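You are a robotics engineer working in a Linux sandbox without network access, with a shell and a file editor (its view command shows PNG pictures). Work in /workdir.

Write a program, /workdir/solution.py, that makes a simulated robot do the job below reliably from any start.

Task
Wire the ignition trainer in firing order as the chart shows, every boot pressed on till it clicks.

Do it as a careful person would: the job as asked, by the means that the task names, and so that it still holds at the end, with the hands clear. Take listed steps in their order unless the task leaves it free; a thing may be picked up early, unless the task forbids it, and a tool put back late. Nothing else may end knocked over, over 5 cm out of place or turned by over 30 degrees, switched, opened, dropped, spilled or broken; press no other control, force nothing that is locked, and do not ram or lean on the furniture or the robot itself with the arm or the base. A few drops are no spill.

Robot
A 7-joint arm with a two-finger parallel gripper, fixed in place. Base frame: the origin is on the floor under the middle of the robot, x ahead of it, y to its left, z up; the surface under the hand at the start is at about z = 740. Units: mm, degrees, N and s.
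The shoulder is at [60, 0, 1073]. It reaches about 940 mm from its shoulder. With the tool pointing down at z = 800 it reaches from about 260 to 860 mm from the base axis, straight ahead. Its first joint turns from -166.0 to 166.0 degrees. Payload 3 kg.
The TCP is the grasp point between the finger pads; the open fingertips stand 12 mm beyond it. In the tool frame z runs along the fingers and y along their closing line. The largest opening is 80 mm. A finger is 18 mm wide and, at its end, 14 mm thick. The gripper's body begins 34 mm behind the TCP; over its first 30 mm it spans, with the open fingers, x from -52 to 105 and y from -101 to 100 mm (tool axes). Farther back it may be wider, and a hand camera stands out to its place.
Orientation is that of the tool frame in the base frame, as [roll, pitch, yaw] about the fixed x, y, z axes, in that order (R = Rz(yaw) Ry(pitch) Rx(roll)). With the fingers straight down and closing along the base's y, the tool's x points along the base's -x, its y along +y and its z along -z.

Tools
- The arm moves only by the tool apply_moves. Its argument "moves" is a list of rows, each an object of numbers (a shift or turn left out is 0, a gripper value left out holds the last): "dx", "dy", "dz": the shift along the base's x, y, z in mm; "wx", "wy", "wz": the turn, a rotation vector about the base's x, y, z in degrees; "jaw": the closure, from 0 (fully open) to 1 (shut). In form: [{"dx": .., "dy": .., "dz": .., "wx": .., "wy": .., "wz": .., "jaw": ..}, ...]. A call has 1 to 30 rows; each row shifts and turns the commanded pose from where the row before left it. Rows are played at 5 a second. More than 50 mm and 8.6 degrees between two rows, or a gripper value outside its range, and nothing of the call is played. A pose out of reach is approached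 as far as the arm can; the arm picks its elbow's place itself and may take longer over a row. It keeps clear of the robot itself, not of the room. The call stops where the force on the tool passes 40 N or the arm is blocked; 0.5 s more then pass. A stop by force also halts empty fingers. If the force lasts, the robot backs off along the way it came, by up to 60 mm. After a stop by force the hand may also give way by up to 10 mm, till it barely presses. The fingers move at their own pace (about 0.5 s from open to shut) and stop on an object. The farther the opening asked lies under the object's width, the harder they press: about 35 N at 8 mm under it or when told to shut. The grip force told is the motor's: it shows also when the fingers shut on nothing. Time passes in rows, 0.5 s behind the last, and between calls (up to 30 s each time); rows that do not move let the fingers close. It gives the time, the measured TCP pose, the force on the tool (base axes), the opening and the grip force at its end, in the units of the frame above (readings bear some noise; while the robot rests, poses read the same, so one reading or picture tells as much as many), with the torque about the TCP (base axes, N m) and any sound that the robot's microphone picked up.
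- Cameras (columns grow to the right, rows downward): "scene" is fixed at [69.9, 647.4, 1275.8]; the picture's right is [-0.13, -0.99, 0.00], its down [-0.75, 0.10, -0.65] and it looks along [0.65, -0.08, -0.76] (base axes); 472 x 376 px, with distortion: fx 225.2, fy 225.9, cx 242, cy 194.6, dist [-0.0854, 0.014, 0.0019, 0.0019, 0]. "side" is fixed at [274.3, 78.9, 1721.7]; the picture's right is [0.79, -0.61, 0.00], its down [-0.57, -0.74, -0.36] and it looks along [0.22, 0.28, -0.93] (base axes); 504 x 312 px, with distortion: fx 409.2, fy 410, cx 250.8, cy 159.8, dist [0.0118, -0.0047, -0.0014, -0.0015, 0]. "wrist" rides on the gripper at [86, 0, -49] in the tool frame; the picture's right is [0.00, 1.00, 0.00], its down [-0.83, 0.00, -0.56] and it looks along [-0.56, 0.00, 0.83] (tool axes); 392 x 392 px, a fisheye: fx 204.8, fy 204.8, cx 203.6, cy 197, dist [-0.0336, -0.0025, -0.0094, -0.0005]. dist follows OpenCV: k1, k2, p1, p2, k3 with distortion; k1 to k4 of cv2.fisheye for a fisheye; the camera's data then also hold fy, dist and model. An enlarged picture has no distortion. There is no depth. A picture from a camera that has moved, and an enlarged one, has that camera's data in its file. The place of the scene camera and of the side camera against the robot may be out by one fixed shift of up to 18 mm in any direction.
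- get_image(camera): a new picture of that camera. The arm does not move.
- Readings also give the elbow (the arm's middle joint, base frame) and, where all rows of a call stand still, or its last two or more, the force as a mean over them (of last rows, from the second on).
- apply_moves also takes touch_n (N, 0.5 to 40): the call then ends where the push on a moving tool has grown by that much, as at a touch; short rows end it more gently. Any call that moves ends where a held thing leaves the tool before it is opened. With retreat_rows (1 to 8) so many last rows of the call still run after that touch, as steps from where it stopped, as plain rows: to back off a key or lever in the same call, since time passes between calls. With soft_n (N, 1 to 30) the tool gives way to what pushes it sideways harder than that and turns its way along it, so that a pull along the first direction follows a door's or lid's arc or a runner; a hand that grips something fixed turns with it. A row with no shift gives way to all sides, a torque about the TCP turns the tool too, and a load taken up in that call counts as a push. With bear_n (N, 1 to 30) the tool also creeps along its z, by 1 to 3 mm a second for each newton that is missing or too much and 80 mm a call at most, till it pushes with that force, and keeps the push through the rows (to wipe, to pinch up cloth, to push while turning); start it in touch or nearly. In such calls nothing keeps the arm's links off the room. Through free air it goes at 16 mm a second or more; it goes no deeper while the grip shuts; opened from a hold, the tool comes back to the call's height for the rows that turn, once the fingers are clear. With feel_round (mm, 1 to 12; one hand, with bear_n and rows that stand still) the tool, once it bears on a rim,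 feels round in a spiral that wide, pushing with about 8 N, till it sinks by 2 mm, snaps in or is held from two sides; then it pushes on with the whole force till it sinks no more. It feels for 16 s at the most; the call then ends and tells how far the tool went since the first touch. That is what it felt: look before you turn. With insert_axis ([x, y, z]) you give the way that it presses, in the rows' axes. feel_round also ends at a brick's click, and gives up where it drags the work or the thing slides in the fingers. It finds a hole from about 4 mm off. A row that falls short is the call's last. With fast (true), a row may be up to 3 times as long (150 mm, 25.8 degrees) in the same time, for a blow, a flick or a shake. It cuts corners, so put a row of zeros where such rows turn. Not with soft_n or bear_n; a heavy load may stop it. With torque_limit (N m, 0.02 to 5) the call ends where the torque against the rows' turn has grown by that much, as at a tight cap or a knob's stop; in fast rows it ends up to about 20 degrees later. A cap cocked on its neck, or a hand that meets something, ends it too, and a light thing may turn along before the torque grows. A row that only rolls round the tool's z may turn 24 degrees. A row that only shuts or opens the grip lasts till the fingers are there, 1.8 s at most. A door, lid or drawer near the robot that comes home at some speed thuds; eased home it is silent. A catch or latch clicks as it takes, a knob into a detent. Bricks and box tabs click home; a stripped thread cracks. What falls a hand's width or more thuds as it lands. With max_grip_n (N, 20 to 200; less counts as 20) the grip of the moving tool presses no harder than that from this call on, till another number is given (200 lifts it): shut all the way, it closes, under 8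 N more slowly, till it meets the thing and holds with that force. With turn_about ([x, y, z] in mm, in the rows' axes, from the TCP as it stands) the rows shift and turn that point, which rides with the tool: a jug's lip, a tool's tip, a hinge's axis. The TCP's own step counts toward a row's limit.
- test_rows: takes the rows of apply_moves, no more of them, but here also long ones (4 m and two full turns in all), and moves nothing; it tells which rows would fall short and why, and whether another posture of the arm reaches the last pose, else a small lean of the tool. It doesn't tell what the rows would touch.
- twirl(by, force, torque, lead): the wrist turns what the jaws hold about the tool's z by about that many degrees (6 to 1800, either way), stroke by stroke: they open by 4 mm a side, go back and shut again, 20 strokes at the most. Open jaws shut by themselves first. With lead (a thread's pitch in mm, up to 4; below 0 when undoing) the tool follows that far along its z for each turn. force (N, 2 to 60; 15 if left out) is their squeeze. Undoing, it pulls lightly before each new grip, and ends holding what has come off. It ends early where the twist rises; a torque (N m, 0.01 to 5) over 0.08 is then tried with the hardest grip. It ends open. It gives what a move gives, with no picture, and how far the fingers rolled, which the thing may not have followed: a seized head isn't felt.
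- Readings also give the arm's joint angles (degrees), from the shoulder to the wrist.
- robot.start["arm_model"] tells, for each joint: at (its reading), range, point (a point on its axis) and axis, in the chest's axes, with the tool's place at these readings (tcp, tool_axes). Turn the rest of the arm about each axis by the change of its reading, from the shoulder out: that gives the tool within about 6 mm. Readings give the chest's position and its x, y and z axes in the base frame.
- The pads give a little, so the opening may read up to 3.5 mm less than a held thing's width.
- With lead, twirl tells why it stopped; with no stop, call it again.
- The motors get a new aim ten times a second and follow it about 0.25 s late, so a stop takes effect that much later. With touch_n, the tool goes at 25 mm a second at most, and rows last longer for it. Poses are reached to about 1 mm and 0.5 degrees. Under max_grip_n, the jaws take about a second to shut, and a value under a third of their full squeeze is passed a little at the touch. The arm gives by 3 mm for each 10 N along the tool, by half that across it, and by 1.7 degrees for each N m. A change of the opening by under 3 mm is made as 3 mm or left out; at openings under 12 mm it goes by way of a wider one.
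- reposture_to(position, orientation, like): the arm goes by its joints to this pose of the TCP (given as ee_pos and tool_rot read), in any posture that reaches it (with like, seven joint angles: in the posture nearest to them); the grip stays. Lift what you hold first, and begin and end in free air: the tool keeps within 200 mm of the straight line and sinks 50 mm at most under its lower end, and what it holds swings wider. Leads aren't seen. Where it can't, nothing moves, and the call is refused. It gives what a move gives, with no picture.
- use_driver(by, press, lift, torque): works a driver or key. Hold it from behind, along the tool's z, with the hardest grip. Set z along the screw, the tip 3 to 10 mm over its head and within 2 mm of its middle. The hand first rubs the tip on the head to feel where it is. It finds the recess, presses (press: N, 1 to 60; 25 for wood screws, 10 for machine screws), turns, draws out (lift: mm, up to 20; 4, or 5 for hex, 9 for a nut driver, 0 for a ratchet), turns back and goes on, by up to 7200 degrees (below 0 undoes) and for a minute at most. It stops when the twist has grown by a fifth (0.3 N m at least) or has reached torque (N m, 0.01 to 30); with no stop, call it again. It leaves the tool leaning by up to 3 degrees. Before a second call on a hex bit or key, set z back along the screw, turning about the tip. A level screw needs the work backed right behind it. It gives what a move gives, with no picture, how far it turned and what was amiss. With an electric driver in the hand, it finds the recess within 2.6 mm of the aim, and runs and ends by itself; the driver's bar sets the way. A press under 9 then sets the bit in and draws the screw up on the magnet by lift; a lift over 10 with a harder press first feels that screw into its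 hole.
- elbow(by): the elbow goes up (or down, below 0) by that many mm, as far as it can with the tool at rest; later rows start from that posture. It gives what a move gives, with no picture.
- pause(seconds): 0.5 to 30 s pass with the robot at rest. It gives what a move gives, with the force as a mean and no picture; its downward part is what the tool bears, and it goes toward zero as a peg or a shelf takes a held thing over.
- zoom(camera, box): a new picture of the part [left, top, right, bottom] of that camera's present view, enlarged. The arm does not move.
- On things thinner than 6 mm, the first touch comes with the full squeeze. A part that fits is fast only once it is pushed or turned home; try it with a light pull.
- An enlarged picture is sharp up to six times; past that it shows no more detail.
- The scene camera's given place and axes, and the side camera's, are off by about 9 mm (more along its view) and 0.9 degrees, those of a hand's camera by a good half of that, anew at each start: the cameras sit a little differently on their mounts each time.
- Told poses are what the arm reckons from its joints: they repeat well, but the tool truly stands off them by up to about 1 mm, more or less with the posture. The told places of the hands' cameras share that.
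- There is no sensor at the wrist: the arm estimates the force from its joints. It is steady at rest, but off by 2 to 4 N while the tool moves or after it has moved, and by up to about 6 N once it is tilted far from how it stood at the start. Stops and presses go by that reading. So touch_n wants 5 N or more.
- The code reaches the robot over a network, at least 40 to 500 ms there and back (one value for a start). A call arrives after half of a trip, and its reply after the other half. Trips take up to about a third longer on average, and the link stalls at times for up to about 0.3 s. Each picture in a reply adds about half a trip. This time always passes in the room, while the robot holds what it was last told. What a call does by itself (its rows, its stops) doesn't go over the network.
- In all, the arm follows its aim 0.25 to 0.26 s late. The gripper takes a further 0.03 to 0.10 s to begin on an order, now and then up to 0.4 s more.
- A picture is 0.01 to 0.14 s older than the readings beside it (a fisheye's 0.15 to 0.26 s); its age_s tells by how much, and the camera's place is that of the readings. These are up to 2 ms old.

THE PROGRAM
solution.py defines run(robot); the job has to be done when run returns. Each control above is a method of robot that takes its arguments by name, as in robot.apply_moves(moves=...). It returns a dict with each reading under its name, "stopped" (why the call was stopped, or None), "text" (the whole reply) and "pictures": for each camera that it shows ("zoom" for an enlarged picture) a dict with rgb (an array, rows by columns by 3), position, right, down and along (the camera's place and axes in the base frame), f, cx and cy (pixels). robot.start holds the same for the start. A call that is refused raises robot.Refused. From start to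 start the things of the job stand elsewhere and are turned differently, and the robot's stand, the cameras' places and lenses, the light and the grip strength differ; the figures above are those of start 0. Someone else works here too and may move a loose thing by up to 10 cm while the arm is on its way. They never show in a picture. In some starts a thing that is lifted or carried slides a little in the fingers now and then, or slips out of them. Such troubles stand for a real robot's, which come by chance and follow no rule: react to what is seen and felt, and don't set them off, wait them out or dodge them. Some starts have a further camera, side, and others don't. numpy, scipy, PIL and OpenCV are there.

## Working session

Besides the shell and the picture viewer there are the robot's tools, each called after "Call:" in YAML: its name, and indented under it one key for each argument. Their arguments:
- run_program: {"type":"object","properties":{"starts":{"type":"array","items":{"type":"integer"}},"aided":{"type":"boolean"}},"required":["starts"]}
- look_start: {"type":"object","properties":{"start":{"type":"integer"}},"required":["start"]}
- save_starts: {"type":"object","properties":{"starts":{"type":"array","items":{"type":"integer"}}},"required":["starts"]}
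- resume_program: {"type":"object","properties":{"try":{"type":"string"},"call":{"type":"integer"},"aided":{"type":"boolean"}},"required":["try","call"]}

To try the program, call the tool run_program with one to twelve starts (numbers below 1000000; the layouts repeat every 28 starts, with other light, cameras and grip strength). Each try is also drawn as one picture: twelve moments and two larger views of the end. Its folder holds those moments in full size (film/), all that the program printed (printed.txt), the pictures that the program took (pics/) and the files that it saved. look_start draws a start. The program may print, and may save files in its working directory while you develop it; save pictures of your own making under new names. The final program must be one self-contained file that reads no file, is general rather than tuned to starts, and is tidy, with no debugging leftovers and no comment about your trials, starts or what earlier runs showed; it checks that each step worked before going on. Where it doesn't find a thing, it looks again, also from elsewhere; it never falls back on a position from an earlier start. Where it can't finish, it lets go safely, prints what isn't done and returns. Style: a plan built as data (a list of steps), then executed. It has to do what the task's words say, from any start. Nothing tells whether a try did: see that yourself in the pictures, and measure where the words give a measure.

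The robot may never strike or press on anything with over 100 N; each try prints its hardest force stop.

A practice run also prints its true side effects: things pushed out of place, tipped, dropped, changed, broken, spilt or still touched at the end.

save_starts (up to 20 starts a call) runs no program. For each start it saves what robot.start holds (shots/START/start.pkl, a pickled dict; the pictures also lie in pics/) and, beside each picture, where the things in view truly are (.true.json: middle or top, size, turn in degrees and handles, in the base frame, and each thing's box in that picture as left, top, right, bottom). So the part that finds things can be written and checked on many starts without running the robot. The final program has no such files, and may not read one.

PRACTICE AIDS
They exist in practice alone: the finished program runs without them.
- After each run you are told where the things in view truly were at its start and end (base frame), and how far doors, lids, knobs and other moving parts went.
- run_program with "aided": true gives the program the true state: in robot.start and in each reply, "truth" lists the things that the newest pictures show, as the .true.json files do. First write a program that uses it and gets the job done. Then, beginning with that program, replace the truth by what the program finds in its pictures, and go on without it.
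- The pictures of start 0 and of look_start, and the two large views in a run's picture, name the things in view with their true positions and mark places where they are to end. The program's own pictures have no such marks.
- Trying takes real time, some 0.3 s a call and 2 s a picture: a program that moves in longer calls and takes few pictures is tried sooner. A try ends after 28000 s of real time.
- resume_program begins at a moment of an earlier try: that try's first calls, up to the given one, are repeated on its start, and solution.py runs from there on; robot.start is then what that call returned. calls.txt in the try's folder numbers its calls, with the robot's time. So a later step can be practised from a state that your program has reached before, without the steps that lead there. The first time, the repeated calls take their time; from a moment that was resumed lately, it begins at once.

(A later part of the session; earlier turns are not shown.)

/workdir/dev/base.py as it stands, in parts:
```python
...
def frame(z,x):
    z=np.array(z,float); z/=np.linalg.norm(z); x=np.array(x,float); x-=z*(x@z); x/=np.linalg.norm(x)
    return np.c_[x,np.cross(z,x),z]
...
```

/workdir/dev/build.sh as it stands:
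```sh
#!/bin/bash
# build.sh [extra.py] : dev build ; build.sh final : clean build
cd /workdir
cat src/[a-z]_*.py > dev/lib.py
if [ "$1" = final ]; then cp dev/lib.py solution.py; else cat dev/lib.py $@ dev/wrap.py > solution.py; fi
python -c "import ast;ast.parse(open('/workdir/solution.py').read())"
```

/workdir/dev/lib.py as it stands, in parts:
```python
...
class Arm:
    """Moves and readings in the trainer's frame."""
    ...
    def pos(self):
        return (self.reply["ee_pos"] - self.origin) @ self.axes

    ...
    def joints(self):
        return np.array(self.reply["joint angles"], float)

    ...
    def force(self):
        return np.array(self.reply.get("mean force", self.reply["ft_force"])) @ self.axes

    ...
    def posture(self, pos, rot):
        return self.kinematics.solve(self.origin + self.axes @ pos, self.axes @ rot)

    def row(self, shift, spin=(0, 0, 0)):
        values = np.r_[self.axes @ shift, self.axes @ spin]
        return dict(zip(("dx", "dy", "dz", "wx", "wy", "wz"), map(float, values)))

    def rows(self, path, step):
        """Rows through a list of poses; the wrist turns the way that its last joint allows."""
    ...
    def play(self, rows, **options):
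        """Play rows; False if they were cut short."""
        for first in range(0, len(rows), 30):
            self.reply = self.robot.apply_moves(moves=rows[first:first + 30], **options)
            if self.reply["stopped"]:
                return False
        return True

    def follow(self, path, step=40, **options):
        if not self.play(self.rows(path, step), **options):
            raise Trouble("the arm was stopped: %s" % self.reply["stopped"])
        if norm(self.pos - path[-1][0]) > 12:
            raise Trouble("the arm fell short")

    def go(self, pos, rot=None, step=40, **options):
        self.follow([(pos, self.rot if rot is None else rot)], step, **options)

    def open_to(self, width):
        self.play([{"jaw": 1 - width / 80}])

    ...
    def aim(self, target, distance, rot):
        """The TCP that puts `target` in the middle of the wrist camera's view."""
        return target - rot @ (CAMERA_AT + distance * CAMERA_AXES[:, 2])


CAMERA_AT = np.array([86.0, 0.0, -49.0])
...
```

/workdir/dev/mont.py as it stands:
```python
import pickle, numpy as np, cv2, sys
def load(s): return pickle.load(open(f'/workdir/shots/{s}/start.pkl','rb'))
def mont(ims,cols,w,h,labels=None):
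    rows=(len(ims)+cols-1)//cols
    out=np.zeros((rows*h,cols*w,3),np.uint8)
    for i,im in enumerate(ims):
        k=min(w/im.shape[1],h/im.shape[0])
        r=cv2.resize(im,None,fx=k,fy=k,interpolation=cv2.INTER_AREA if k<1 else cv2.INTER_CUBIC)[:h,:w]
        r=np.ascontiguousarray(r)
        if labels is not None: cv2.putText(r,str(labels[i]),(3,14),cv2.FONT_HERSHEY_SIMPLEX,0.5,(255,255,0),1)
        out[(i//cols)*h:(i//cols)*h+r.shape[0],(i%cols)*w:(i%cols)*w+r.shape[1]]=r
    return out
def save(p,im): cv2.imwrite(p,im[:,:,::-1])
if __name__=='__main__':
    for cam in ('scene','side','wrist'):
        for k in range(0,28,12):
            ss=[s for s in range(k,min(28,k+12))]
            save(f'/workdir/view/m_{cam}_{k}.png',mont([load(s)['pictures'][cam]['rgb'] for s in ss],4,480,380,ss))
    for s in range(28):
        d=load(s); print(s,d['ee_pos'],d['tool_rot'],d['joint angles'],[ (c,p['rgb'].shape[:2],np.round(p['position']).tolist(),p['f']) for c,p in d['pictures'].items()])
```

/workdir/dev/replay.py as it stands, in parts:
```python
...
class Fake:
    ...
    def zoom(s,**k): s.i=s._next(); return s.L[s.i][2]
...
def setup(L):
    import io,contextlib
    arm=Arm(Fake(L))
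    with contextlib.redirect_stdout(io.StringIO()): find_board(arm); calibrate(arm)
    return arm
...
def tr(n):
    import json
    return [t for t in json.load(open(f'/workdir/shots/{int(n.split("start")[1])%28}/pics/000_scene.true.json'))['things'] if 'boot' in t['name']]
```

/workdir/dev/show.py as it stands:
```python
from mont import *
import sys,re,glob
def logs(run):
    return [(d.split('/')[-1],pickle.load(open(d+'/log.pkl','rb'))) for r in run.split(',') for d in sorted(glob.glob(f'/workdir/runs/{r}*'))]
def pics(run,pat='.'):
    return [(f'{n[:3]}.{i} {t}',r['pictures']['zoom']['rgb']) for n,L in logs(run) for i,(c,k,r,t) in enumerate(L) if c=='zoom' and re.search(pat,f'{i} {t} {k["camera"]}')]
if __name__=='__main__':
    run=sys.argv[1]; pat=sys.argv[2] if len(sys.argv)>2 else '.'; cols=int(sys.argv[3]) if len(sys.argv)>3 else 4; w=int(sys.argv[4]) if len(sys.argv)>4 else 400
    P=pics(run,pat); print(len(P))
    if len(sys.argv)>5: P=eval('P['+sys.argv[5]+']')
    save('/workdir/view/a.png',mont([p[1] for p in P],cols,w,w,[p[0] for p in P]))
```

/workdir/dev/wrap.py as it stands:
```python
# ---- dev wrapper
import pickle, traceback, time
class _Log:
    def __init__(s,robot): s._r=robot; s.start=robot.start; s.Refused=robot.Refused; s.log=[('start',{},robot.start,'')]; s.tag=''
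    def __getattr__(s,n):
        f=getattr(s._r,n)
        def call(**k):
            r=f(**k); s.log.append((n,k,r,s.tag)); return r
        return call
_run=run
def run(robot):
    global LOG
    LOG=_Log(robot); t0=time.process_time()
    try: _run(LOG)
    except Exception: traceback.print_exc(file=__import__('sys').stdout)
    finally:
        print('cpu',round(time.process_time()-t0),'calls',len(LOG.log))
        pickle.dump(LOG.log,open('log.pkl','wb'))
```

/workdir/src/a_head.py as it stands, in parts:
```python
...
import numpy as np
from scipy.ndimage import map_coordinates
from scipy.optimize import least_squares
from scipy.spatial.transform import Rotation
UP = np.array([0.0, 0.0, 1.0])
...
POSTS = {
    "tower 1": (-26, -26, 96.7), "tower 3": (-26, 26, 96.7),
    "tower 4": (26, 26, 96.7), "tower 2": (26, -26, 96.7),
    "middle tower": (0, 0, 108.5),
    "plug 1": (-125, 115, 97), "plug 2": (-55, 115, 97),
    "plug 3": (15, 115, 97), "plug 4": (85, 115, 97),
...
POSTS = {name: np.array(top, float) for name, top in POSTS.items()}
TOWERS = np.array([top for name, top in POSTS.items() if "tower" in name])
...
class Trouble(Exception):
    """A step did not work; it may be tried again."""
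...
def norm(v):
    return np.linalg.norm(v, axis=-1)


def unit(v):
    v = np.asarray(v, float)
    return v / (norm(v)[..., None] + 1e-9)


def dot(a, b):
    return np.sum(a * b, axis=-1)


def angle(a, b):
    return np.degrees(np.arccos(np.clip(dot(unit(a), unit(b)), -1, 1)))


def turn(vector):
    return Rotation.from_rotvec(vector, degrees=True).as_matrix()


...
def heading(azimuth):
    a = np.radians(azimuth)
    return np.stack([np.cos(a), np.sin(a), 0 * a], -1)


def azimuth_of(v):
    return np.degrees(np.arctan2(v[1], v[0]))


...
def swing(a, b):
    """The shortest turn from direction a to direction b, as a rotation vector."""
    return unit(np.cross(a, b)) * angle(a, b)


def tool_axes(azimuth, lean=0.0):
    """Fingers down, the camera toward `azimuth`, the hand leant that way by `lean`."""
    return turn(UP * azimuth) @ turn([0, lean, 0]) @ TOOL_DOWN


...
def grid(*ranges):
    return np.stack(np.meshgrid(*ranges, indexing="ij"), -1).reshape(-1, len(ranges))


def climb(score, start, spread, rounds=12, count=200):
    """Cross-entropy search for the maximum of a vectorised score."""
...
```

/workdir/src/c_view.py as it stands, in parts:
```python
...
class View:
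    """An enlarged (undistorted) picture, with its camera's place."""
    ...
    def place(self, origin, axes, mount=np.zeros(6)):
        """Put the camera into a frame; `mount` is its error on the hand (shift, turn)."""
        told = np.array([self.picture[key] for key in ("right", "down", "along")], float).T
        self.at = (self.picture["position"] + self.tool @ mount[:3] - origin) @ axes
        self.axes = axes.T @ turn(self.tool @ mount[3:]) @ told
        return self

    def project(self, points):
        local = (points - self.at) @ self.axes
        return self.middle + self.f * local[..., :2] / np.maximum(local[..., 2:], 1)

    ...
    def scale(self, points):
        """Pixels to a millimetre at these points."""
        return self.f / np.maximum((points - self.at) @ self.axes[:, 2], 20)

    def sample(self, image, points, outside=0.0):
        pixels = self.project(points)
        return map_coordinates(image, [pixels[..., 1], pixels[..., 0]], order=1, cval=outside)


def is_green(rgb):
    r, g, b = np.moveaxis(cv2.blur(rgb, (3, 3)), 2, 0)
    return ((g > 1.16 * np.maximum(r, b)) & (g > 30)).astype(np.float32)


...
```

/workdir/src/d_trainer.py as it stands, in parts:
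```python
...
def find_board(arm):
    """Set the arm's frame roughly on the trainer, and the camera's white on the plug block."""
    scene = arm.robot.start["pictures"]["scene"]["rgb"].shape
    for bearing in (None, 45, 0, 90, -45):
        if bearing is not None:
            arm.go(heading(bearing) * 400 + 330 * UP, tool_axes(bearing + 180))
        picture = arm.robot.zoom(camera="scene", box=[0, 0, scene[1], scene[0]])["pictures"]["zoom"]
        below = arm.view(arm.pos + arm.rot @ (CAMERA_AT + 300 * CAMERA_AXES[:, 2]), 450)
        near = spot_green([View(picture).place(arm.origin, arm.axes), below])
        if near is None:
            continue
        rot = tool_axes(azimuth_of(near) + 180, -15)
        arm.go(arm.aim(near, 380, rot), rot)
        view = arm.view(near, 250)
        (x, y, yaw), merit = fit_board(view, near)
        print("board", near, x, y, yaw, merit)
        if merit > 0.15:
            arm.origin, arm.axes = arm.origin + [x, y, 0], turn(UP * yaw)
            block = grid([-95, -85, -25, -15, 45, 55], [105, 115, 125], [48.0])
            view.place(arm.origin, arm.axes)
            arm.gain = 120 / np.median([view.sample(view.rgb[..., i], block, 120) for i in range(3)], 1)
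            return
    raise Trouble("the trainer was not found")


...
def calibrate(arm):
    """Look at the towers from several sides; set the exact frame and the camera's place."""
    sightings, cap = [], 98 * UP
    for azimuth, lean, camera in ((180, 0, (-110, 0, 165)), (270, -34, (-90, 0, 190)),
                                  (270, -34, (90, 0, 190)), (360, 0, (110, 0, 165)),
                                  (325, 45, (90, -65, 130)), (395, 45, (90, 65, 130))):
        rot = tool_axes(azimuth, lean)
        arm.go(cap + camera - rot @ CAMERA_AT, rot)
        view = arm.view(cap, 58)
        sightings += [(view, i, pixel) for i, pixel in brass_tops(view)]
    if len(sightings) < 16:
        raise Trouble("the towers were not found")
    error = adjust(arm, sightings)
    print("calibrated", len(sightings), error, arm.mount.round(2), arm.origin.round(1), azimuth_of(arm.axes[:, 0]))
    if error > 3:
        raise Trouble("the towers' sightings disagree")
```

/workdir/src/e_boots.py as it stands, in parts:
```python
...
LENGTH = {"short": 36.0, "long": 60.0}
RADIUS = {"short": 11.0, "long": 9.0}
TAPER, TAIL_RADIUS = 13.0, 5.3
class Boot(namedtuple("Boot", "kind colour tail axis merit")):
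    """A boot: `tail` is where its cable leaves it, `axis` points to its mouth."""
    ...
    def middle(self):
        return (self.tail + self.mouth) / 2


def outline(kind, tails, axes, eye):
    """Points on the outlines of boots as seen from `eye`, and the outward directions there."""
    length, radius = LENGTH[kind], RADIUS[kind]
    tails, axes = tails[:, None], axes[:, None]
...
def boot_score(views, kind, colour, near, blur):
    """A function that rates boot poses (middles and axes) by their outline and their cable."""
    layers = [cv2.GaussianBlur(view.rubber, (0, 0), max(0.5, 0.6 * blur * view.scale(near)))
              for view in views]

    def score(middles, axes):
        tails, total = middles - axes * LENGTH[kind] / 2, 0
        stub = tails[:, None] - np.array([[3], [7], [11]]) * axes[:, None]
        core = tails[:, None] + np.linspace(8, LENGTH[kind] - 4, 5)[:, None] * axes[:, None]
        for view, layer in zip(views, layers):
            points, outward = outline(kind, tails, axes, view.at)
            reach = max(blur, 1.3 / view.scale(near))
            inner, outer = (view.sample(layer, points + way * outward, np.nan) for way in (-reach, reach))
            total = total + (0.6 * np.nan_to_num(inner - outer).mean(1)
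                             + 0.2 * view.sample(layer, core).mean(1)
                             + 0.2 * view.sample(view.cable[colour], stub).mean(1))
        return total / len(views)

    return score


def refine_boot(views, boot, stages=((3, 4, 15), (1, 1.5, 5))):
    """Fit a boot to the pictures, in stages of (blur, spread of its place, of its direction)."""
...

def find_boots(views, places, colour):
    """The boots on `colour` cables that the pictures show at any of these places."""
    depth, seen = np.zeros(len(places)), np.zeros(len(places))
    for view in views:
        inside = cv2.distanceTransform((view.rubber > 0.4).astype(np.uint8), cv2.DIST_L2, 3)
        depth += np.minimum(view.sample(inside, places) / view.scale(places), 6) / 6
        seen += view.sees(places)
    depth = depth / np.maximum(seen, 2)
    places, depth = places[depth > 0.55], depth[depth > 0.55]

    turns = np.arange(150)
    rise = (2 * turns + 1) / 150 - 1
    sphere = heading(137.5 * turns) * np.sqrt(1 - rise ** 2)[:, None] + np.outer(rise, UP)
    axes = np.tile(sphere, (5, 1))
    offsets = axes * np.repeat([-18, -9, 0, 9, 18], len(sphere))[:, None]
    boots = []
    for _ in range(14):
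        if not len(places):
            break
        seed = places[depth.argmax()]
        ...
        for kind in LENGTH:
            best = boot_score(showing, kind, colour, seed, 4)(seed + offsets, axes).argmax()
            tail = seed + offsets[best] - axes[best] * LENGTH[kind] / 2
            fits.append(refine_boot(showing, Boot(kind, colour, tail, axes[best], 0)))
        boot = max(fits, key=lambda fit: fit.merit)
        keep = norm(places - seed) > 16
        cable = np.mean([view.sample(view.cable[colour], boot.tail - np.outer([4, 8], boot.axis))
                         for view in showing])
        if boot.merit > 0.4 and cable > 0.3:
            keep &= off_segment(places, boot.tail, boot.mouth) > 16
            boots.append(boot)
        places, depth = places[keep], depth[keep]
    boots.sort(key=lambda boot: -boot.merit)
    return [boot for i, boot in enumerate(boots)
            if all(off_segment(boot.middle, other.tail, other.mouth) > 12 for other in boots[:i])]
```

```bash
cd /workdir/src; python - <<'E'
s=open('a_head.py').read()
s=s.replace(", 115, 97)",", 115, 94.5)")
open('a_head.py','w').write(s)
s=open('d_trainer.py').read()
s=s.replace("(395, 45, (90, 65, 130))","(395, 35, (80, 55, 150))").replace("(325, 45, (90, -65, 130))","(325, 40, (85, -60, 140))")
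s+='''def find_chart(arm):
    """The middle of the chart's front edge and its turn: (x, y, yaw)."""
    arm.go(np.array([0, 20, 330.0]), tool_axes(270))
    view = arm.view(np.array([0, 280, 60.0]), 400)
    least, most = view.rgb.min(2), view.rgb.max(2)
    white = cv2.blur(((least > 85) & (least > 0.83 * most)).astype(np.float32), (3, 3))
    across, back = grid(np.arange(-245, 250, 10.0), np.arange(-35, 40, 10.0)).T
    points = np.c_[across, back, CHART_SLOPE * np.maximum(back, 0)]
    weight = np.where((abs(across) < CHART_WIDTH / 2) & (back > 0), 1, -1)

    def score(poses):
        placed = points @ turn(np.outer(-poses[:, 2], UP)) + (poses * [1, 1, 0])[:, None]
        return view.sample(white, placed) @ weight / np.sum(weight > 0)

    poses = grid(np.arange(-200, 201, 20.0), np.arange(190, 400, 15.0), np.arange(-40, 41, 8.0))
    pose, merit = climb(score, poses[score(poses).argmax()], [15, 10, 6])
    print("chart", pose.round(), merit)
    return pose if merit > 0.3 else None


'''
open('d_trainer.py','w').write(s)
s=open('a_head.py').read()
s=s.replace('''COIL =''','''CHART_WIDTH, CHART_HEIGHT, CHART_SLOPE = 420.0, 265.0, 2.08
COIL =''')
open('a_head.py','w').write(s)
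s=open('e_boots.py').read()
s=s.replace('''        return total / len(views)
''','''        rim = RADIUS[kind] * np.sqrt(1 - np.minimum(axes[:, 2] ** 2, 1))
        lowest = np.minimum(tails[:, 2] + TAPER * axes[:, 2], tails[:, 2] + LENGTH[kind] * axes[:, 2]) - rim
        return total / len(views) + 0.02 * np.minimum(lowest + 2, 0)
''')
open('e_boots.py','w').write(s)
E
cat > f_room.py <<'E'
# ---------------------------------------------------------------- room for the hand

def box_points(x, y, z, pitch=11):
    """Points over the faces of a box."""
    spans = [np.linspace(a, b, int(abs(b - a) / pitch) + 2) for a, b in (x, y, z)]
    points = grid(*spans)
    return points[np.any((points == points.min(0)) | (points == points.max(0)), 1)]


HAND = np.vstack([box_points((-18, 18), (-100, 100), (-35, -60)),
                  box_points((-23, 23), (-100, 100), (-75, -105), 16),
                  box_points((-52, -28), (-13, 13), (-46, -84)),
                  box_points((79, 103), (-15, 15), (-39, -70)),
                  box_points((30, 75), (-8, 8), (-72, -92), 16),
                  box_points((-42, 42), (-42, 42), (-115, -240), 22)])
FINGERS = np.vstack([box_points((-9, 9), (-26, 26), (12, -12), 9),
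                     box_points((-10, 10), (-37, 37), (-23, -30), 12)])

# Upright cylinders (x, y, radius, top) and boxes (x, y, half length, half depth, top).
CYLINDERS = ([(0, 0, 53, 72), (-125, 10, 30, 84), (-125, 10, 11, 120)]
             + [(x, y, 9, z) for x, y, z in TOWERS]
             + [(x, y, r, z) for name, (x, y, _) in POSTS.items() if "plug" in name
                for r, z in ((12, 68), (6, 95))])
BOXES = [(0, 0, 2000, 2000, 0), (-20, 45, 160, 100, 6), (-20, 115, 140, 27, 48), (65, 0, 13, 20, 55)]


class Room:
    """The rigid things on the table."""

    def __init__(self, chart):
        self.chart, self.seated = chart, {}

    def clearance(self, points):
        x, y, z = np.moveaxis(points, -1, 0)
        boots = [(*boot.tail[:2], 11, boot.tail[2] + 5) for boot in self.seated.values()]
        gaps = [np.maximum(np.hypot(x - a, y - b) - r, z - top) for a, b, r, top in CYLINDERS + boots]
        gaps += [np.max([abs(x - a) - long, abs(y - b) - deep, z - top], 0)
                 for a, b, long, deep, top in BOXES]
        if self.chart is not None:
            across, back, _ = np.moveaxis((points - self.chart * [1, 1, 0]) @ turn(UP * self.chart[2]), -1, 0)
            front = (z - CHART_SLOPE * back) / np.hypot(1, CHART_SLOPE)
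            gaps.append(np.max([abs(across) - CHART_WIDTH / 2, front, z - CHART_HEIGHT], 0) - 6)
        return np.min(gaps, 0)

    def hand_gap(self, places, rot, parts=HAND):
        """The least clearance of the hand with the TCP at any of these places."""
        return self.clearance(np.reshape(places, (-1, 1, 3)) + parts @ rot.T).min()


E
cat > g_hand.py <<'E'
# ---------------------------------------------------------------- taking and seating a boot

TRAVEL = 340.0       # TCP height that clears the leads' arches and the chart
PINCH = 16.0         # the cable is pinched this far behind the boot
STANDOFF = 45.0
OPENING = 24.0
DEPTH = {"short": 12.7, "long": 25.5}    # how far a seated boot's mouth is under the post's top

Grasp = namedtuple("Grasp", "pos rot side")


def travel(arm, pos, rot):
    """Go over the top of everything to a pose."""
    height = max(TRAVEL, pos[2])
    path = [(arm.pos * [1, 1, 0] + max(height, arm.pos[2]) * UP, arm.rot)] if arm.pos[2] < height - 20 else []
    arm.follow(path + [(pos * [1, 1, 0] + height * UP, rot), (pos, rot)])


def grasp_from(room, boot, side, slant):
    """The pinch on a boot's cable from `side`, the fingers slanted toward the mouth."""
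    side = unit(side - dot(side, boot.axis) * boot.axis)
    sine, cosine = np.sin(np.radians(slant)), np.cos(np.radians(slant))
    x, z = sine * boot.axis + cosine * side, cosine * boot.axis - sine * side
    rot, pinch = np.c_[x, np.cross(z, x), z], boot.tail - PINCH * boot.axis
    for shallow in np.arange(1.0, 9):
        if room.hand_gap(pinch + shallow * side, rot, FINGERS) > 0.5:
            return Grasp(pinch + shallow * side, rot, side)
    return None


def choose_grasp(arm, room, boot, wanted):
    """The clear, reachable pinch that comes most nearly from the direction `wanted`."""
    first = np.linalg.svd(boot.axis[None])[2][1]
    options = []
    for roll in range(0, 360, 10):
        for slant in (45, 52, 38):
            grasp = grasp_from(room, boot, turn(boot.axis * roll) @ first, slant)
            if grasp is None or grasp.rot[2, 2] > -0.3:
                continue
            ready = grasp.pos + STANDOFF * grasp.side
            way = [grasp.pos, (grasp.pos + ready) / 2] + [ready + rise * UP for rise in (0, 25, 50, 100, 150)]
            gap = min(room.hand_gap(way, grasp.rot), room.hand_gap(way[1:], grasp.rot, FINGERS))
            if gap > 3:
                cost = angle(grasp.side, wanted) + 2 * abs(slant - 45) + 4 * max(0, 15 - gap)
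                options.append((cost, grasp, gap, slant))
    for cost, grasp, gap, slant in sorted(options, key=lambda option: option[0]):
        if arm.posture(grasp.pos, grasp.rot)[1] > 8:
            print("  grasp", grasp.pos.round(), grasp.side.round(2), slant, round(gap))
            return grasp
    raise Trouble("no room to take the %s boot" % boot.kind)


def look_closely(arm, room, boot, grasp):
    """See the boot anew from both sides of the place where the hand waits."""
    ready, views = grasp.pos + STANDOFF * grasp.side, []
    for way in (-1, 1):
        places = [ready + way * shift * grasp.rot[:, 1] for shift in (30, 20, 10)]
        clear = [place for place in places if room.hand_gap(place, grasp.rot, np.r_[HAND, FINGERS]) > 5]
        arm.go((clear + [ready])[0], grasp.rot)
        views.append(arm.view(boot.middle, 60))
    around = np.arange(-45, 46, 3.0)
    found = [other for other in find_boots(views, boot.middle + grid(around, around, around), boot.colour)
             if other.kind == boot.kind and norm(other.middle - boot.middle) < 45]
    if not found:
        raise Trouble("the %s boot is not where it was seen" % boot.kind)
    return min(found, key=lambda other: norm(other.middle - boot.middle))


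def take(arm, room, boot, wanted):
    """Pinch a boot's cable; returns the boot in the tool's frame."""
    arm.open_to(OPENING)
    grasp = choose_grasp(arm, room, boot, wanted)
    travel(arm, grasp.pos + STANDOFF * grasp.side, grasp.rot)
    for _ in range(4):
        before, boot = boot, look_closely(arm, room, boot, grasp)
        print("  close", boot.middle.round(1), boot.axis.round(2), round(boot.merit, 2))
        grasp = choose_grasp(arm, room, boot, grasp.side)
        arm.go(grasp.pos + STANDOFF * grasp.side, grasp.rot, step=20)
        if norm(boot.tail - before.tail) < 8 and angle(boot.axis, before.axis) < 15:
            break
    arm.go(grasp.pos + 8 * grasp.side, grasp.rot, step=15)
    arm.play(arm.rows([(grasp.pos, grasp.rot)], 3), touch_n=9)
    arm.open_to(0)
    print("  pinched", arm.opening, (arm.pos - grasp.pos).round(1), arm.force.round(1))
    if not holding(arm):
        raise Trouble("the fingers missed the cable")
    return boot._replace(tail=(boot.tail - arm.pos) @ arm.rot, axis=boot.axis @ arm.rot)


def holding(arm):
    return 3 < arm.opening < 9


def in_world(arm, held):
    return held._replace(tail=arm.pos + arm.rot @ held.tail, axis=arm.rot @ held.axis)


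def measure_held(arm, held):
    """See how the boot hangs in the fingers."""
    boot = in_world(arm, held)
    view = arm.view(boot.middle, 42)
    boot = refine_boot([view], boot, ((3, 3, 10), (1, 1.5, 5), (0.3, 0.7, 2)))
    held = boot._replace(tail=(boot.tail - arm.pos) @ arm.rot, axis=boot.axis @ arm.rot)
    print("  held", held.tail.round(1), held.mouth.round(1), held.axis.round(2), round(held.merit, 2))
    return held


def upright(held, azimuth):
    """Tool axes that hang the held boot mouth down, the hand toward `azimuth`."""
    rot = tool_axes(azimuth, 45)
    return turn(swing(rot @ held.axis, -UP)) @ rot


def press(arm, held, top):
    """Push the boot straight down its post till it clicks."""
    for _ in range(24):
        mouth = in_world(arm, held).mouth
        down = 3.0 if arm.force[2] < 22 else 1.5
        side = np.clip((top - mouth) * [1, 1, 0], -1, 1)
        arm.play([arm.row(side / 2 - down / 2 * UP)] * 2 + [{}] * 2)
        depth = top[2] - in_world(arm, held).mouth[2]
        print("   ", round(depth, 1), arm.force.round(1), arm.opening, arm.reply.get("heard", ""))
        if "snap" in str(arm.reply.get("heard")):
            return True
        if arm.reply["stopped"] or arm.force[2] > 33 or depth > DEPTH[held.kind] + 10:
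            break
    return False


def let_go(arm):
    """Open a little and back the fingers off the cable."""
    arm.open_to(18)
    arm.go(arm.pos - 45 * arm.rot[:, 2], step=10)


E
cat > ../dev/xc.py <<'E'
SC=None
def shot(arm,tag,P=(-20,30,120),w=190):
    r=arm.robot; r.tag=tag
    for cam in ('scene','side'):
        if cam not in r.start['pictures']: continue
        p=r.start['pictures'][cam]; v=View(p).place(arm.origin,arm.axes); c=v.project(np.array(P,float)); h=w*v.scale(np.array(P,float)); H,W=p['rgb'].shape[:2]
        r.zoom(camera=cam,box=[float(max(0,c[0]-h)),float(max(0,c[1]-h*.8)),float(min(W,c[0]+h)),float(min(H,c[1]+h*.8))])
    r.tag=''
def truth(arm,tag):
    seen=set()
    for cam in ('scene','side'):
        if cam not in arm.robot.start['pictures']: continue
        for t in arm.robot.get_image(camera=cam).get('truth',[]):
            c=(np.array(t['centre'])-arm.origin)@arm.axes
            if tuple(t['centre']) in seen or t['name']=='chart' or (abs(c[0])>180 and c[2]<13): continue
            seen.add(tuple(t['centre'])); print('   T',tag,t['name'],c.round().tolist(),t.get('tilt',''),round(t['top_z']-740) if 'top_z' in t else '')
def survey(arm,c,colour,level=True,half=(140,260)):
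    c=np.array(c,float); V=[]
    for dy in (-90,90):
        rot=tool_axes(270,-25); travel(arm,c+[0,dy-40,400]-rot@CAMERA_AT,rot); V.append(arm.view(c,230))
    return find_boots(V,c*[1,1,0]+grid(np.arange(-half[0],half[0],4.),np.arange(-half[1],half[1],4.),[10.] if level else np.arange(10,150,4.)),colour)
def around(arm,c,colour):
    c=np.array(c,float); V=[]
    for az,off in ((270,(0,-170,340)),(320,(170,-120,340)),(360,(200,60,340))):
        rot=tool_axes(az,0); travel(arm,c*[1,1,0]+off-rot@CAMERA_AT+[0,0,49],rot); V.append(arm.view(c,140))
    B=find_boots(V,c*[1,1,0]+grid(np.arange(-130,130,4.),np.arange(-130,130,4.),np.arange(10,150,4.)),colour)
    for b in B: print('  seen',b.kind,b.middle.round(),b.axis.round(2),round(b.merit,2))
    return B
def seat(arm,room,held,post,az,via):
    top=POSTS[post]
    def at(mouth,a): 
        rot=upright(held,a); return np.array(mouth,float)-rot@held.mouth,rot
    for m,a in via: arm.follow([at(m,a)],step=25)
    arm.robot.tag='held'; held=measure_held(arm,held)
    arm.follow([at(top+40*UP,az),at(top+12*UP,az)],step=15); held=measure_held(arm,held); arm.robot.tag=''
    print('  joints',arm.joints.round(),'gap',room.hand_gap(at(top-DEPTH[held.kind]*UP,az)[0],arm.rot).round())
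    arm.follow([at(top+3*UP,az)],step=3); shot(arm,'hover '+post)
    ok=press(arm,held,top); print(post,ok)
    room.seated[post]=Boot(held.kind,held.colour,top+(LENGTH[held.kind]-DEPTH[held.kind])*UP,-UP,1)
    let_go(arm); arm.go(arm.pos*[1,1,0]+TRAVEL*UP); shot(arm,'done '+post); truth(arm,post)
def begin(robot):
    np.set_printoptions(suppress=True)
    arm=Arm(robot); arm.open_to(80)
    find_board(arm); robot.tag='cal'; calibrate(arm); robot.tag=''
    return arm,Room(find_chart(arm))
E
cat > ../dev/x2.py <<'E'
def run(robot):
    arm,room=begin(robot)
    B=survey(arm,(-280,50,0),'red'); b=min([b for b in B if b.kind=='short'],key=lambda b:b.middle[1])
    held=take(arm,room,b,UP); arm.go(arm.pos+300*UP)
    seat(arm,room,held,'tower 1',360,[((-260,-60,330),360),((-26,-120,330),360),((-26,-100,140),360)])
    B=around(arm,(-26,-90,50),'red'); b=[b for b in B if b.kind=='long' and b.axis[2]<-0.3][0]
    held=take(arm,room,b,heading(330)+UP); shot(arm,'second'); arm.go(arm.pos+80*UP); shot(arm,'second')
    seat(arm,room,held,'plug 1',380,[((60,-90,140),360),((90,20,140),380),((20,100,140),380),((-80,110,140),380)])
E
../dev/build.sh dev/xc.py dev/x2.py
```

```text
(no output)
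```

Call:
run_program:
  starts: [0]
  aided: true

```text
start 0: the program ran to its end; ended at 45 s after 32 calls; force stops 0; side effects: none; picture: runs/015_start0/film.png
truly, at the start (base frame, mm): plug lead middle [172.0, 555.0, 745.0]; long boot middle [251.0, 469.0, 749.0], turned 66.0 degrees; short boot middle [281.0, 548.0, 751.0], turned -151.0 degrees; plug lead middle [622.0, 78.0, 745.0]; long boot middle [514.0, 123.0, 749.0], turned -157.0 degrees; short boot middle [578.0, 178.0, 751.0], turned 53.0 degrees; plug lead middle [257.0, 671.0, 745.0]; long boot middle [345.0, 593.0, 749.0], turned 72.0 degrees; short boot middle [366.0, 675.0, 751.0], turned -145.0 degrees; plug lead middle [736.0, 163.0, 745.0]; long boot middle [623.0, 195.0, 749.0], turned -150.0 degrees; short boot middle [680.0, 257.0, 751.0], turned 60.0 degrees; coil lead middle [349.0, 378.0, 804.0]; short boot middle [415.0, 250.0, 751.0], turned -144.0 degrees
truly, at the end (base frame, mm): plug lead middle [172.0, 555.0, 745.0]; long boot middle [251.0, 469.0, 749.0], turned 66.0 degrees; short boot middle [281.0, 548.0, 751.0], turned -151.0 degrees; plug lead middle [622.0, 78.0, 745.0]; long boot middle [514.0, 123.0, 749.0], turned -157.0 degrees; short boot middle [578.0, 178.0, 751.0], turned 53.0 degrees; plug lead middle [257.0, 671.0, 745.0]; long boot middle [345.0, 593.0, 749.0], turned 72.0 degrees; short boot middle [366.0, 675.0, 751.0], turned -145.0 degrees; plug lead middle [736.0, 163.0, 745.0]; long boot middle [623.0, 195.0, 749.0], turned -150.0 degrees; short boot middle [680.0, 257.0, 751.0], turned 60.0 degrees; coil lead middle [349.0, 378.0, 804.0]; short boot middle [415.0, 250.0, 751.0], turned -144.0 degrees
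board [420. 450.   6.] 464.1902488407101 370.09093606063914 315.44775227278313 0.4213442788373127
calibrated 24 0.5010577329772136 [ 3.54 -1.7  -2.92 -0.27  0.11  0.22] [464.8 366.6 740.2] -44.975724930065496
chart [  7. 228.  -2.] 0.7532379788809478
Traceback (most recent call last):
  File "solution.py", line 818, in run
    try: _run(LOG)
         ~~~~^^^^^
  File "solution.py", line 799, in run
    B=survey(arm,(-280,50,0),'red'); b=min([b for b in B if b.kind=='short'],key=lambda b:b.middle[1])
  File "solution.py", line 771, in survey
    rot=tool_axes(270,-25); travel(arm,c+[0,dy-40,400]-rot@CAMERA_AT,rot); V.append(arm.view(c,230))
                            ~~~~~~^^^^^^^^^^^^^^^^^^^^^^^^^^^^^^^^^^^^^^^
  File "solution.py", line 632, in travel
    arm.follow(path + [(pos * [1, 1, 0] + height * UP, rot), (pos, rot)])
    ~~~~~~~~~~^^^^^^^^^^^^^^^^^^^^^^^^^^^^^^^^^^^^^^^^^^^^^^^^^^^^^^^^^^^
  File "solution.py", line 227, in follow
    raise Trouble("the arm fell short")
<run_path>.Trouble: the arm fell short
cpu 1 calls 33
```

```bash
cd /workdir/dev; cat > tail.py <<'E'
from show import *
n,L=logs(sys.argv[1])[0]
a=int(sys.argv[2]); b=int(sys.argv[3]) if len(sys.argv)>3 else None
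for i,(c,k,r,t) in list(enumerate(L))[a:b]:
    if c=='apply_moves': print(i,len(k['moves']),{x:round(sum(m.get(x,0) for m in k['moves'])) for x in ('dx','dy','dz','wx','wy','wz')},r['t'],r['ee_pos'],r['tool_rot'],np.round(r['joint angles']).astype(int).tolist(),r['ft_force'],r['grip_width'],r['stopped'] or '',r.get('heard',''),[x for x in r if x not in('stopped','text','t','ee_pos','tool_rot','ft_force','wrist_torque','grip_width','grasp_force','joint angles','elbow','chest position','chest axes','truth','pictures','mean force','heard')])
    else: print(i,c,t)
E
python tail.py 015 -5; wc -l ../src/*
```

```text
28 zoom 
29 9 {'dx': -228, 'dy': 168, 'dz': -11, 'wx': -18, 'wy': 17, 'wz': 0} 41.5 [250.4, 548.8, 1059.6] [180.0, -24.9, -135.1] [48, 23, 24, 90, 2, 92, 26] [-0.1, -1.1, 1.3] 80.1   ["joints allow a turn about the tool's z of"]
30 pause 
31 zoom 
32 7 {'dx': 127, 'dy': 127, 'dz': 0, 'wx': 0, 'wy': 0, 'wz': 0} 44.5 [327.8, 625.5, 1079.1] [180.0, -24.8, -135.2] [57, 54, 20, 34, -6, 116, 26] [-0.3, -0.5, 1.4] 80.1   ['out of reach, approached as far as the arm can', "joints allow a turn about the tool's z of"]
  108 ../src/a_head.py
  147 ../src/b_arm.py
   62 ../src/c_view.py
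  131 ../src/d_trainer.py
  119 ../src/e_boots.py
   49 ../src/f_room.py
  135 ../src/g_hand.py
  751 total
```

```bash
cd /workdir/dev; python - <<'E'
s=open('xc.py').read()
a=s.index('def survey'); b=s.index('    B=find_boots(V,c*[1,1,0]+grid(np.arange(-130')
s=s[:a]+'''def look(arm,c,azs,reach):
    V=[]; home=azimuth_of(-arm.origin@arm.axes-c)
    for az in azs:
        rot=tool_axes(home+az); pos=arm.aim(c,(370-c[2])/0.828,rot)
        if arm.posture(pos,rot)[1]>5: travel(arm,pos,rot); V.append(arm.view(c,reach))
    return V
def survey(arm,c,colour,half=(140,260)):
    c=np.array(c,float); V=look(arm,c,(-50,50),250)
    B=find_boots(V,c*[1,1,0]+grid(np.arange(-half[0],half[0],4.),np.arange(-half[1],half[1],4.),[10.]),colour)
    for b in B: print('  seen',b.kind,b.middle.round(),b.axis.round(2),round(b.merit,2))
    return B
def around(arm,c,colour):
    c=np.array(c,float); arm.robot.tag='around'; V=look(arm,c,(-60,20,100),140); arm.robot.tag=''
'''+s[b:]
open('xc.py','w').write(s)
E
./build.sh dev/xc.py dev/x2.py
```

```text
(no output)
```

Call:
run_program:
  starts: [0]
  aided: true

```text
start 0: the program ran to its end; ended at 50 s after 35 calls; force stops 0; side effects: none; picture: runs/016_start0/film.png
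truly, at the start (base frame, mm): plug lead middle [172.0, 555.0, 745.0]; long boot middle [251.0, 469.0, 749.0], turned 66.0 degrees; short boot middle [281.0, 548.0, 751.0], turned -151.0 degrees; plug lead middle [622.0, 78.0, 745.0]; long boot middle [514.0, 123.0, 749.0], turned -157.0 degrees; short boot middle [578.0, 178.0, 751.0], turned 53.0 degrees; plug lead middle [257.0, 671.0, 745.0]; long boot middle [345.0, 593.0, 749.0], turned 72.0 degrees; short boot middle [366.0, 675.0, 751.0], turned -145.0 degrees; plug lead middle [736.0, 163.0, 745.0]; long boot middle [623.0, 195.0, 749.0], turned -150.0 degrees; short boot middle [680.0, 257.0, 751.0], turned 60.0 degrees; coil lead middle [349.0, 378.0, 804.0]; short boot middle [415.0, 250.0, 751.0], turned -144.0 degrees
truly, at the end (base frame, mm): plug lead middle [172.0, 555.0, 745.0]; long boot middle [251.0, 469.0, 749.0], turned 66.0 degrees; short boot middle [281.0, 548.0, 751.0], turned -151.0 degrees; plug lead middle [622.0, 78.0, 745.0]; long boot middle [514.0, 123.0, 749.0], turned -157.0 degrees; short boot middle [578.0, 178.0, 751.0], turned 53.0 degrees; plug lead middle [257.0, 671.0, 745.0]; long boot middle [345.0, 593.0, 749.0], turned 72.0 degrees; short boot middle [366.0, 675.0, 751.0], turned -145.0 degrees; plug lead middle [736.0, 163.0, 745.0]; long boot middle [623.0, 195.0, 749.0], turned -150.0 degrees; short boot middle [680.0, 257.0, 751.0], turned 60.0 degrees; coil lead middle [349.0, 378.0, 804.0]; short boot middle [415.0, 250.0, 751.0], turned -144.0 degrees; chart middle [703.0, 590.0, 873.0], turned -47.0 degrees
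board [420. 450.   6.] 464.2009314878146 371.3318996349431 314.1619208018355 0.42387155160583834
calibrated 24 0.3780538124231348 [ 3.4  -1.95 -2.72 -0.39  0.12  0.2 ] [464.8 366.6 740.1] -44.98550920892961
chart [  8. 227.  -2.] 0.764292214437557
  seen long [-227.  -79.    8.] [ 0.95  0.31 -0.01] 0.7
  seen long [-265.   -9.   23.] [ 0.68  0.42 -0.6 ] 0.68
  seen long [-247.   72.   10.] [ 0.88  0.47 -0.09] 0.68
  seen short [-291.  149.   12.] [ 0.79  0.6  -0.15] 0.65
  seen short [-143.   13.   25.] [0.14 0.29 0.95] 0.44
Traceback (most recent call last):
  File "solution.py", line 822, in run
    try: _run(LOG)
         ~~~~^^^^^
  File "solution.py", line 804, in run
    held=take(arm,room,b,UP); arm.go(arm.pos+300*UP)
  File "solution.py", line 688, in take
    grasp = choose_grasp(arm, room, boot, wanted)
  File "solution.py", line 666, in choose_grasp
    raise Trouble("no room to take the %s boot" % boot.kind)
<run_path>.Trouble: no room to take the short boot
cpu 3 calls 36
```

```bash
cd /workdir/src; python - <<'E'
s=open('c_view.py').read()
a=s.index('    def sample('); b=s.index('def is_green')
s=s[:a]+'''    def sample(self, image, points, outside=0.0):
        pixels = self.project(points).astype(np.float32).reshape(-1, 2)
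        padded = np.resize(pixels, (len(pixels) // 256 + 1, 256, 2))
        values = cv2.remap(image, padded, None, cv2.INTER_LINEAR, borderValue=(outside,) * 4)
        return values.reshape(-1, *image.shape[2:])[:len(pixels)].reshape(points.shape[:-1] + image.shape[2:])


'''+s[b:]
open('c_view.py','w').write(s)
s=open('a_head.py').read()
s=s.replace("from scipy.ndimage import map_coordinates\n","")
open('a_head.py','w').write(s)
s=open('d_trainer.py').read()
s=s.replace("np.median([view.sample(view.rgb[..., i], block, 120) for i in range(3)], 1)","np.median(view.sample(view.rgb, block, 120), 0)")
open('d_trainer.py','w').write(s)
s=open('e_boots.py').read()
a=s.index('    layers = ['); b=s.index('        rim = RADIUS')
s=s[:a]+'''    layers = [cv2.GaussianBlur(np.dstack([view.rgb, view.rubber]), (0, 0),
                               max(0.5, 0.6 * blur * view.scale(near))) for view in views]

    def score(middles, axes):
        tails, total = middles - axes * LENGTH[kind] / 2, 0
        stub = tails[:, None] - np.array([[3], [7], [11]]) * axes[:, None]
        core = tails[:, None] + np.linspace(8, LENGTH[kind] - 4, 5)[:, None] * axes[:, None]
        for view, layer in zip(views, layers):
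            points, outward = outline(kind, tails, axes, view.at)
            reach = max(blur, 1.2 / view.scale(near))
            outer, inner, deeper = (view.sample(layer, points + way * reach * outward, np.nan)
                                    for way in (1, -1, -2.2))
            if blur > 2:
                edge = inner[..., 3] - outer[..., 3]
            else:
                step = norm(outer[..., :3] - inner[..., :3])
                edge = 1.4 * step / (step + 35) * (0.3 + 0.7 * deeper[..., 3]) * (1 - 0.5 * outer[..., 3])
            total = total + (0.6 * np.nan_to_num(edge).mean(1)
                             + 0.2 * view.sample(layer, core)[..., 3].mean(1)
                             + 0.2 * view.sample(view.cable[colour], stub).mean(1))
'''+s[b:]
s=s.replace('''def find_boots(views, places, colour):''','''def find_boots(views, room, places, colour):''')
s=s.replace('''    places, depth = places[depth > 0.55], depth[depth > 0.55]
''','''    places, depth = places[depth > 0.55], depth[depth > 0.55]
    free = room.clearance(places) > 3
    places, depth = places[free], depth[free]
''')
s=s.replace("if boot.merit > 0.4 and cable > 0.3:","if boot.merit > 0.4 and cable > 0.3 and room.clearance(np.array([boot.tail, boot.middle])).min() > 0:")
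open('e_boots.py','w').write(s)
s=open('g_hand.py').read()
s=s.replace("find_boots(views, boot","find_boots(views, room, boot")
open('g_hand.py','w').write(s)
E
cd ../dev; sed -i 's/find_boots(V,/find_boots(V,ROOM,/; s/    return arm,Room(find_chart(arm))/    global ROOM; ROOM=Room(find_chart(arm)); return arm,ROOM/' xc.py; ./build.sh dev/xc.py dev/x2.py; cat > t1.py <<'E'
from replay import *
import time
ims=[]; room=Room(None)
for n,L in logs('014,016'):
    arm=setup(L)
    V=views(L,arm,'tab') or views(L,arm)[-2:]; T=[(t['name'][:-5],(np.array(t['centre'])-arm.origin)@arm.axes) for t in tr(n)]
    for W,xs in ((V[:2],np.arange(-450,-180,4.)),(V[3:],np.arange(140,400,4.))):
        if not W: continue
        t0=time.time(); B=find_boots(W,room,grid(xs,np.arange(-200,320,4.),[10.]),'red')
        for b in B:
            k,t=min(T,key=lambda t:norm(b.middle-t[1])); print(b.kind,'' if k==b.kind else 'WRONG',b.axis[2].round(2),round(b.merit,2),(b.middle-t).round(1),end=' | ')
        print(round(time.time()-t0,1))
E
python t1.py
```

```text
long  0.06 0.81 [-1.6 -2.9 -0.4] | long  0.0 0.78 [ 0.6 -2.5 -1.3] | short  0.01 0.76 [-0.3 -2.3 -1.3] | short  0.08 0.73 [ 1.2 -3.6 -1. ] | 0.8
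long  0.0 0.76 [-0.4 -0.6 -1.4] | long  0.02 0.76 [-2.1 -0.9  2. ] | short  0.04 0.75 [-1.1 -2.1  0.6] | short  -0.04 0.75 [-0.4 -0.6 -0.7] | 0.8
long  -0.03 0.92 [-0.2  0.5  1.7] | long  -0.02 0.89 [-0.3  1.1  1.9] | short  -0.06 0.88 [-0.1  1.5  0.3] | short  -0.07 0.87 [-0.4  1.1  0.5] | 0.8
long  0.04 0.91 [0.8 0.1 1.4] | long  -0.05 0.88 [ 1.2 -0.4  1.3] | short  0.04 0.87 [ 1.7 -0.1 -0. ] | short  -0.02 0.85 [ 1.4 -0.9 -0.2] | 0.8
long  -0.12 0.84 [ 0.7 -0.8  2.4] | short  0.05 0.81 [ 0.3 -1.3  1.2] | short  0.03 0.79 [ 0.6 -0.2  1.7] | short WRONG 0.11 0.63 [-8.1  7.3  1.8] | 1.0
long  -0.01 0.88 [ 1.5 -1.1  1.8] | long  -0.0 0.88 [0.7 0.1 1.9] | short  -0.06 0.86 [ 0.8 -0.8  0.5] | short  -0.05 0.84 [ 1.8 -0.6  0.1] | 0.8
long  0.01 0.9 [ 0.6 -1.1 -0.1] | long  -0.01 0.89 [-0.4  0.7 -0.1] | short  0.01 0.87 [ 0.1  0.2 -0.3] | short  -0.01 0.86 [ 0.1  1.2 -0.2] | 0.8
short  0.0 0.81 [ 1.5  2.1 -0.4] | long  0.0 0.78 [ 3.1  2.4 -0.7] | short  -0.05 0.77 [1.5 1.8 0.6] | long  -0.0 0.73 [ 1.9  1.5 -0.2] | 0.8
long  -0.07 0.89 [-0.9 -0.5  0.5] | long  -0.03 0.88 [-0.8 -0.6  0.3] | short  -0.07 0.86 [-1.3 -0.6 -0.6] | short  -0.09 0.84 [-1.1 -1.1 -0.3] | 0.8
```

Call:
run_program:
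  starts: [0]
  aided: true

```text
start 0: the program ran to its end; ended at 59 s after 42 calls; force stops 0; side effects: none; picture: runs/017_start0/film.png
truly, at the start (base frame, mm): plug lead middle [172.0, 555.0, 745.0]; long boot middle [251.0, 469.0, 749.0], turned 66.0 degrees; short boot middle [281.0, 548.0, 751.0], turned -151.0 degrees; plug lead middle [622.0, 78.0, 745.0]; long boot middle [514.0, 123.0, 749.0], turned -157.0 degrees; short boot middle [578.0, 178.0, 751.0], turned 53.0 degrees; plug lead middle [257.0, 671.0, 745.0]; long boot middle [345.0, 593.0, 749.0], turned 72.0 degrees; short boot middle [366.0, 675.0, 751.0], turned -145.0 degrees; plug lead middle [736.0, 163.0, 745.0]; long boot middle [623.0, 195.0, 749.0], turned -150.0 degrees; short boot middle [680.0, 257.0, 751.0], turned 60.0 degrees; coil lead middle [349.0, 378.0, 804.0]; short boot middle [415.0, 250.0, 751.0], turned -144.0 degrees
truly, at the end (base frame, mm): plug lead middle [172.0, 555.0, 745.0]; long boot middle [251.0, 469.0, 749.0], turned 66.0 degrees; short boot middle [281.0, 548.0, 751.0], turned -151.0 degrees; plug lead middle [622.0, 78.0, 745.0]; long boot middle [514.0, 123.0, 749.0], turned -157.0 degrees; short boot middle [578.0, 178.0, 751.0], turned 53.0 degrees; plug lead middle [257.0, 671.0, 745.0]; long boot middle [345.0, 593.0, 749.0], turned 72.0 degrees; short boot middle [366.0, 675.0, 751.0], turned -145.0 degrees; plug lead middle [736.0, 163.0, 745.0]; long boot middle [623.0, 195.0, 749.0], turned -150.0 degrees; short boot middle [680.0, 257.0, 751.0], turned 60.0 degrees; coil lead middle [349.0, 378.0, 804.0]; short boot middle [415.0, 250.0, 751.0], turned -144.0 degrees
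board [420. 450.   6.] 463.8760767680692 369.48957848801217 315.412388716726 0.4233601888020833
calibrated 24 0.4963681208174259 [ 3.35 -1.51 -3.13 -0.25  0.19  0.27] [464.9 366.6 740.2] -45.01499566232288
chart [  7. 227.  -2.] 0.7638772686990533
  seen long [-245.   75.    9.] [ 0.89  0.45 -0.06] 0.87
  seen long [-224.  -80.    9.] [ 0.95  0.32 -0.04] 0.86
  seen short [-288.  147.   10.] [ 0.88  0.47 -0.04] 0.85
  seen short [-259.   -3.   10.] [ 0.94  0.34 -0.08] 0.83
  grasp [-290.  -15.   16.] [0.08 0.01 1.  ] 45 17
  close [-258.2   -2.4    9.5] [0.94 0.32 0.1 ] 0.85
Traceback (most recent call last):
  File "solution.py", line 831, in run
    try: _run(LOG)
         ~~~~^^^^^
  File "solution.py", line 813, in run
    held=take(arm,room,b,UP); arm.go(arm.pos+300*UP)
  File "solution.py", line 702, in take
    grasp = choose_grasp(arm, room, boot, grasp.side)
  File "solution.py", line 675, in choose_grasp
    raise Trouble("no room to take the %s boot" % boot.kind)
<run_path>.Trouble: no room to take the short boot
cpu 3 calls 43
```

```bash
cd /workdir/src; python - <<'E'
s=open('e_boots.py').read()
s=s.replace('''        return (self.tail + self.mouth) / 2
''','''        return (self.tail + self.mouth) / 2

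    @property
    def lying(self):
        return abs(self.axis[2]) < 0.25 and self.middle[2] < RADIUS[self.kind] + 4
''')
open('e_boots.py','w').write(s)
s=open('g_hand.py').read()
s=s.replace('''    first = np.linalg.svd(boot.axis[None])[2][1]
''','''    if boot.lying:
        boot = boot._replace(tail=np.r_[boot.tail[:2], RADIUS[boot.kind]], axis=unit(boot.axis * [1, 1, 0]))
    first = unit(wanted - dot(wanted, boot.axis) * boot.axis)
''')
s=s.replace("grasp = choose_grasp(arm, room, boot, grasp.side)","grasp = choose_grasp(arm, room, boot, UP if boot.lying else grasp.side)")
open('g_hand.py','w').write(s)
E
cd ../dev; ./build.sh dev/xc.py dev/x2.py
```

```text
(no output)
```

Call:
run_program:
  starts: [0]
  aided: true

```text
start 0: the program ran to its end; ended at 65 s after 49 calls; force stops 0; side effects: none; picture: runs/018_start0/film.png
truly, at the start (base frame, mm): plug lead middle [172.0, 555.0, 745.0]; long boot middle [251.0, 469.0, 749.0], turned 66.0 degrees; short boot middle [281.0, 548.0, 751.0], turned -151.0 degrees; plug lead middle [622.0, 78.0, 745.0]; long boot middle [514.0, 123.0, 749.0], turned -157.0 degrees; short boot middle [578.0, 178.0, 751.0], turned 53.0 degrees; plug lead middle [257.0, 671.0, 745.0]; long boot middle [345.0, 593.0, 749.0], turned 72.0 degrees; short boot middle [366.0, 675.0, 751.0], turned -145.0 degrees; plug lead middle [736.0, 163.0, 745.0]; long boot middle [623.0, 195.0, 749.0], turned -150.0 degrees; short boot middle [680.0, 257.0, 751.0], turned 60.0 degrees; coil lead middle [349.0, 378.0, 804.0]; short boot middle [415.0, 250.0, 751.0], turned -144.0 degrees
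truly, at the end (base frame, mm): plug lead middle [172.0, 555.0, 745.0]; long boot middle [251.0, 469.0, 749.0], turned 66.0 degrees; short boot middle [281.0, 548.0, 751.0], turned -151.0 degrees; plug lead middle [622.0, 78.0, 745.0]; long boot middle [514.0, 123.0, 749.0], turned -157.0 degrees; short boot middle [578.0, 178.0, 751.0], turned 53.0 degrees; plug lead middle [257.0, 671.0, 745.0]; long boot middle [345.0, 593.0, 749.0], turned 72.0 degrees; short boot middle [366.0, 675.0, 751.0], turned -145.0 degrees; plug lead middle [736.0, 163.0, 745.0]; long boot middle [623.0, 195.0, 749.0], turned -150.0 degrees; short boot middle [680.0, 257.0, 751.0], turned 60.0 degrees; coil lead middle [349.0, 378.0, 804.0]; short boot middle [415.0, 250.0, 751.0], turned -144.0 degrees
board [420. 450.   6.] 464.21781193239144 371.3196696894541 314.15321088891176 0.4238993326822917
calibrated 24 0.39910330565556834 [ 3.5  -1.72 -2.93 -0.37  0.09  0.26] [464.8 366.7 740.3] -45.03927720111426
chart [  7. 228.  -2.] 0.7641491799149662
  seen long [-245.   75.    9.] [ 0.89  0.46 -0.07] 0.89
  seen long [-224.  -80.    9.] [ 0.94  0.33 -0.04] 0.88
  seen short [-289.  148.   11.] [ 0.86  0.49 -0.09] 0.86
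  seen short [-259.   -3.   11.] [ 0.93  0.36 -0.1 ] 0.83
  grasp [-290.  -15.   16.] [0. 0. 1.] 45 12
  close [-257.6   -2.6    9.7] [0.93 0.32 0.18] 0.84
  grasp [-289.  -14.   16.] [0. 0. 1.] 45 12
  close [-258.4   -2.8   10. ] [0.89 0.3  0.34] 0.81
Traceback (most recent call last):
  File "solution.py", line 837, in run
    try: _run(LOG)
         ~~~~^^^^^
  File "solution.py", line 819, in run
    held=take(arm,room,b,UP); arm.go(arm.pos+300*UP)
  File "solution.py", line 708, in take
    grasp = choose_grasp(arm, room, boot, UP if boot.lying else grasp.side)
  File "solution.py", line 681, in choose_grasp
    raise Trouble("no room to take the %s boot" % boot.kind)
<run_path>.Trouble: no room to take the short boot
cpu 4 calls 50
```

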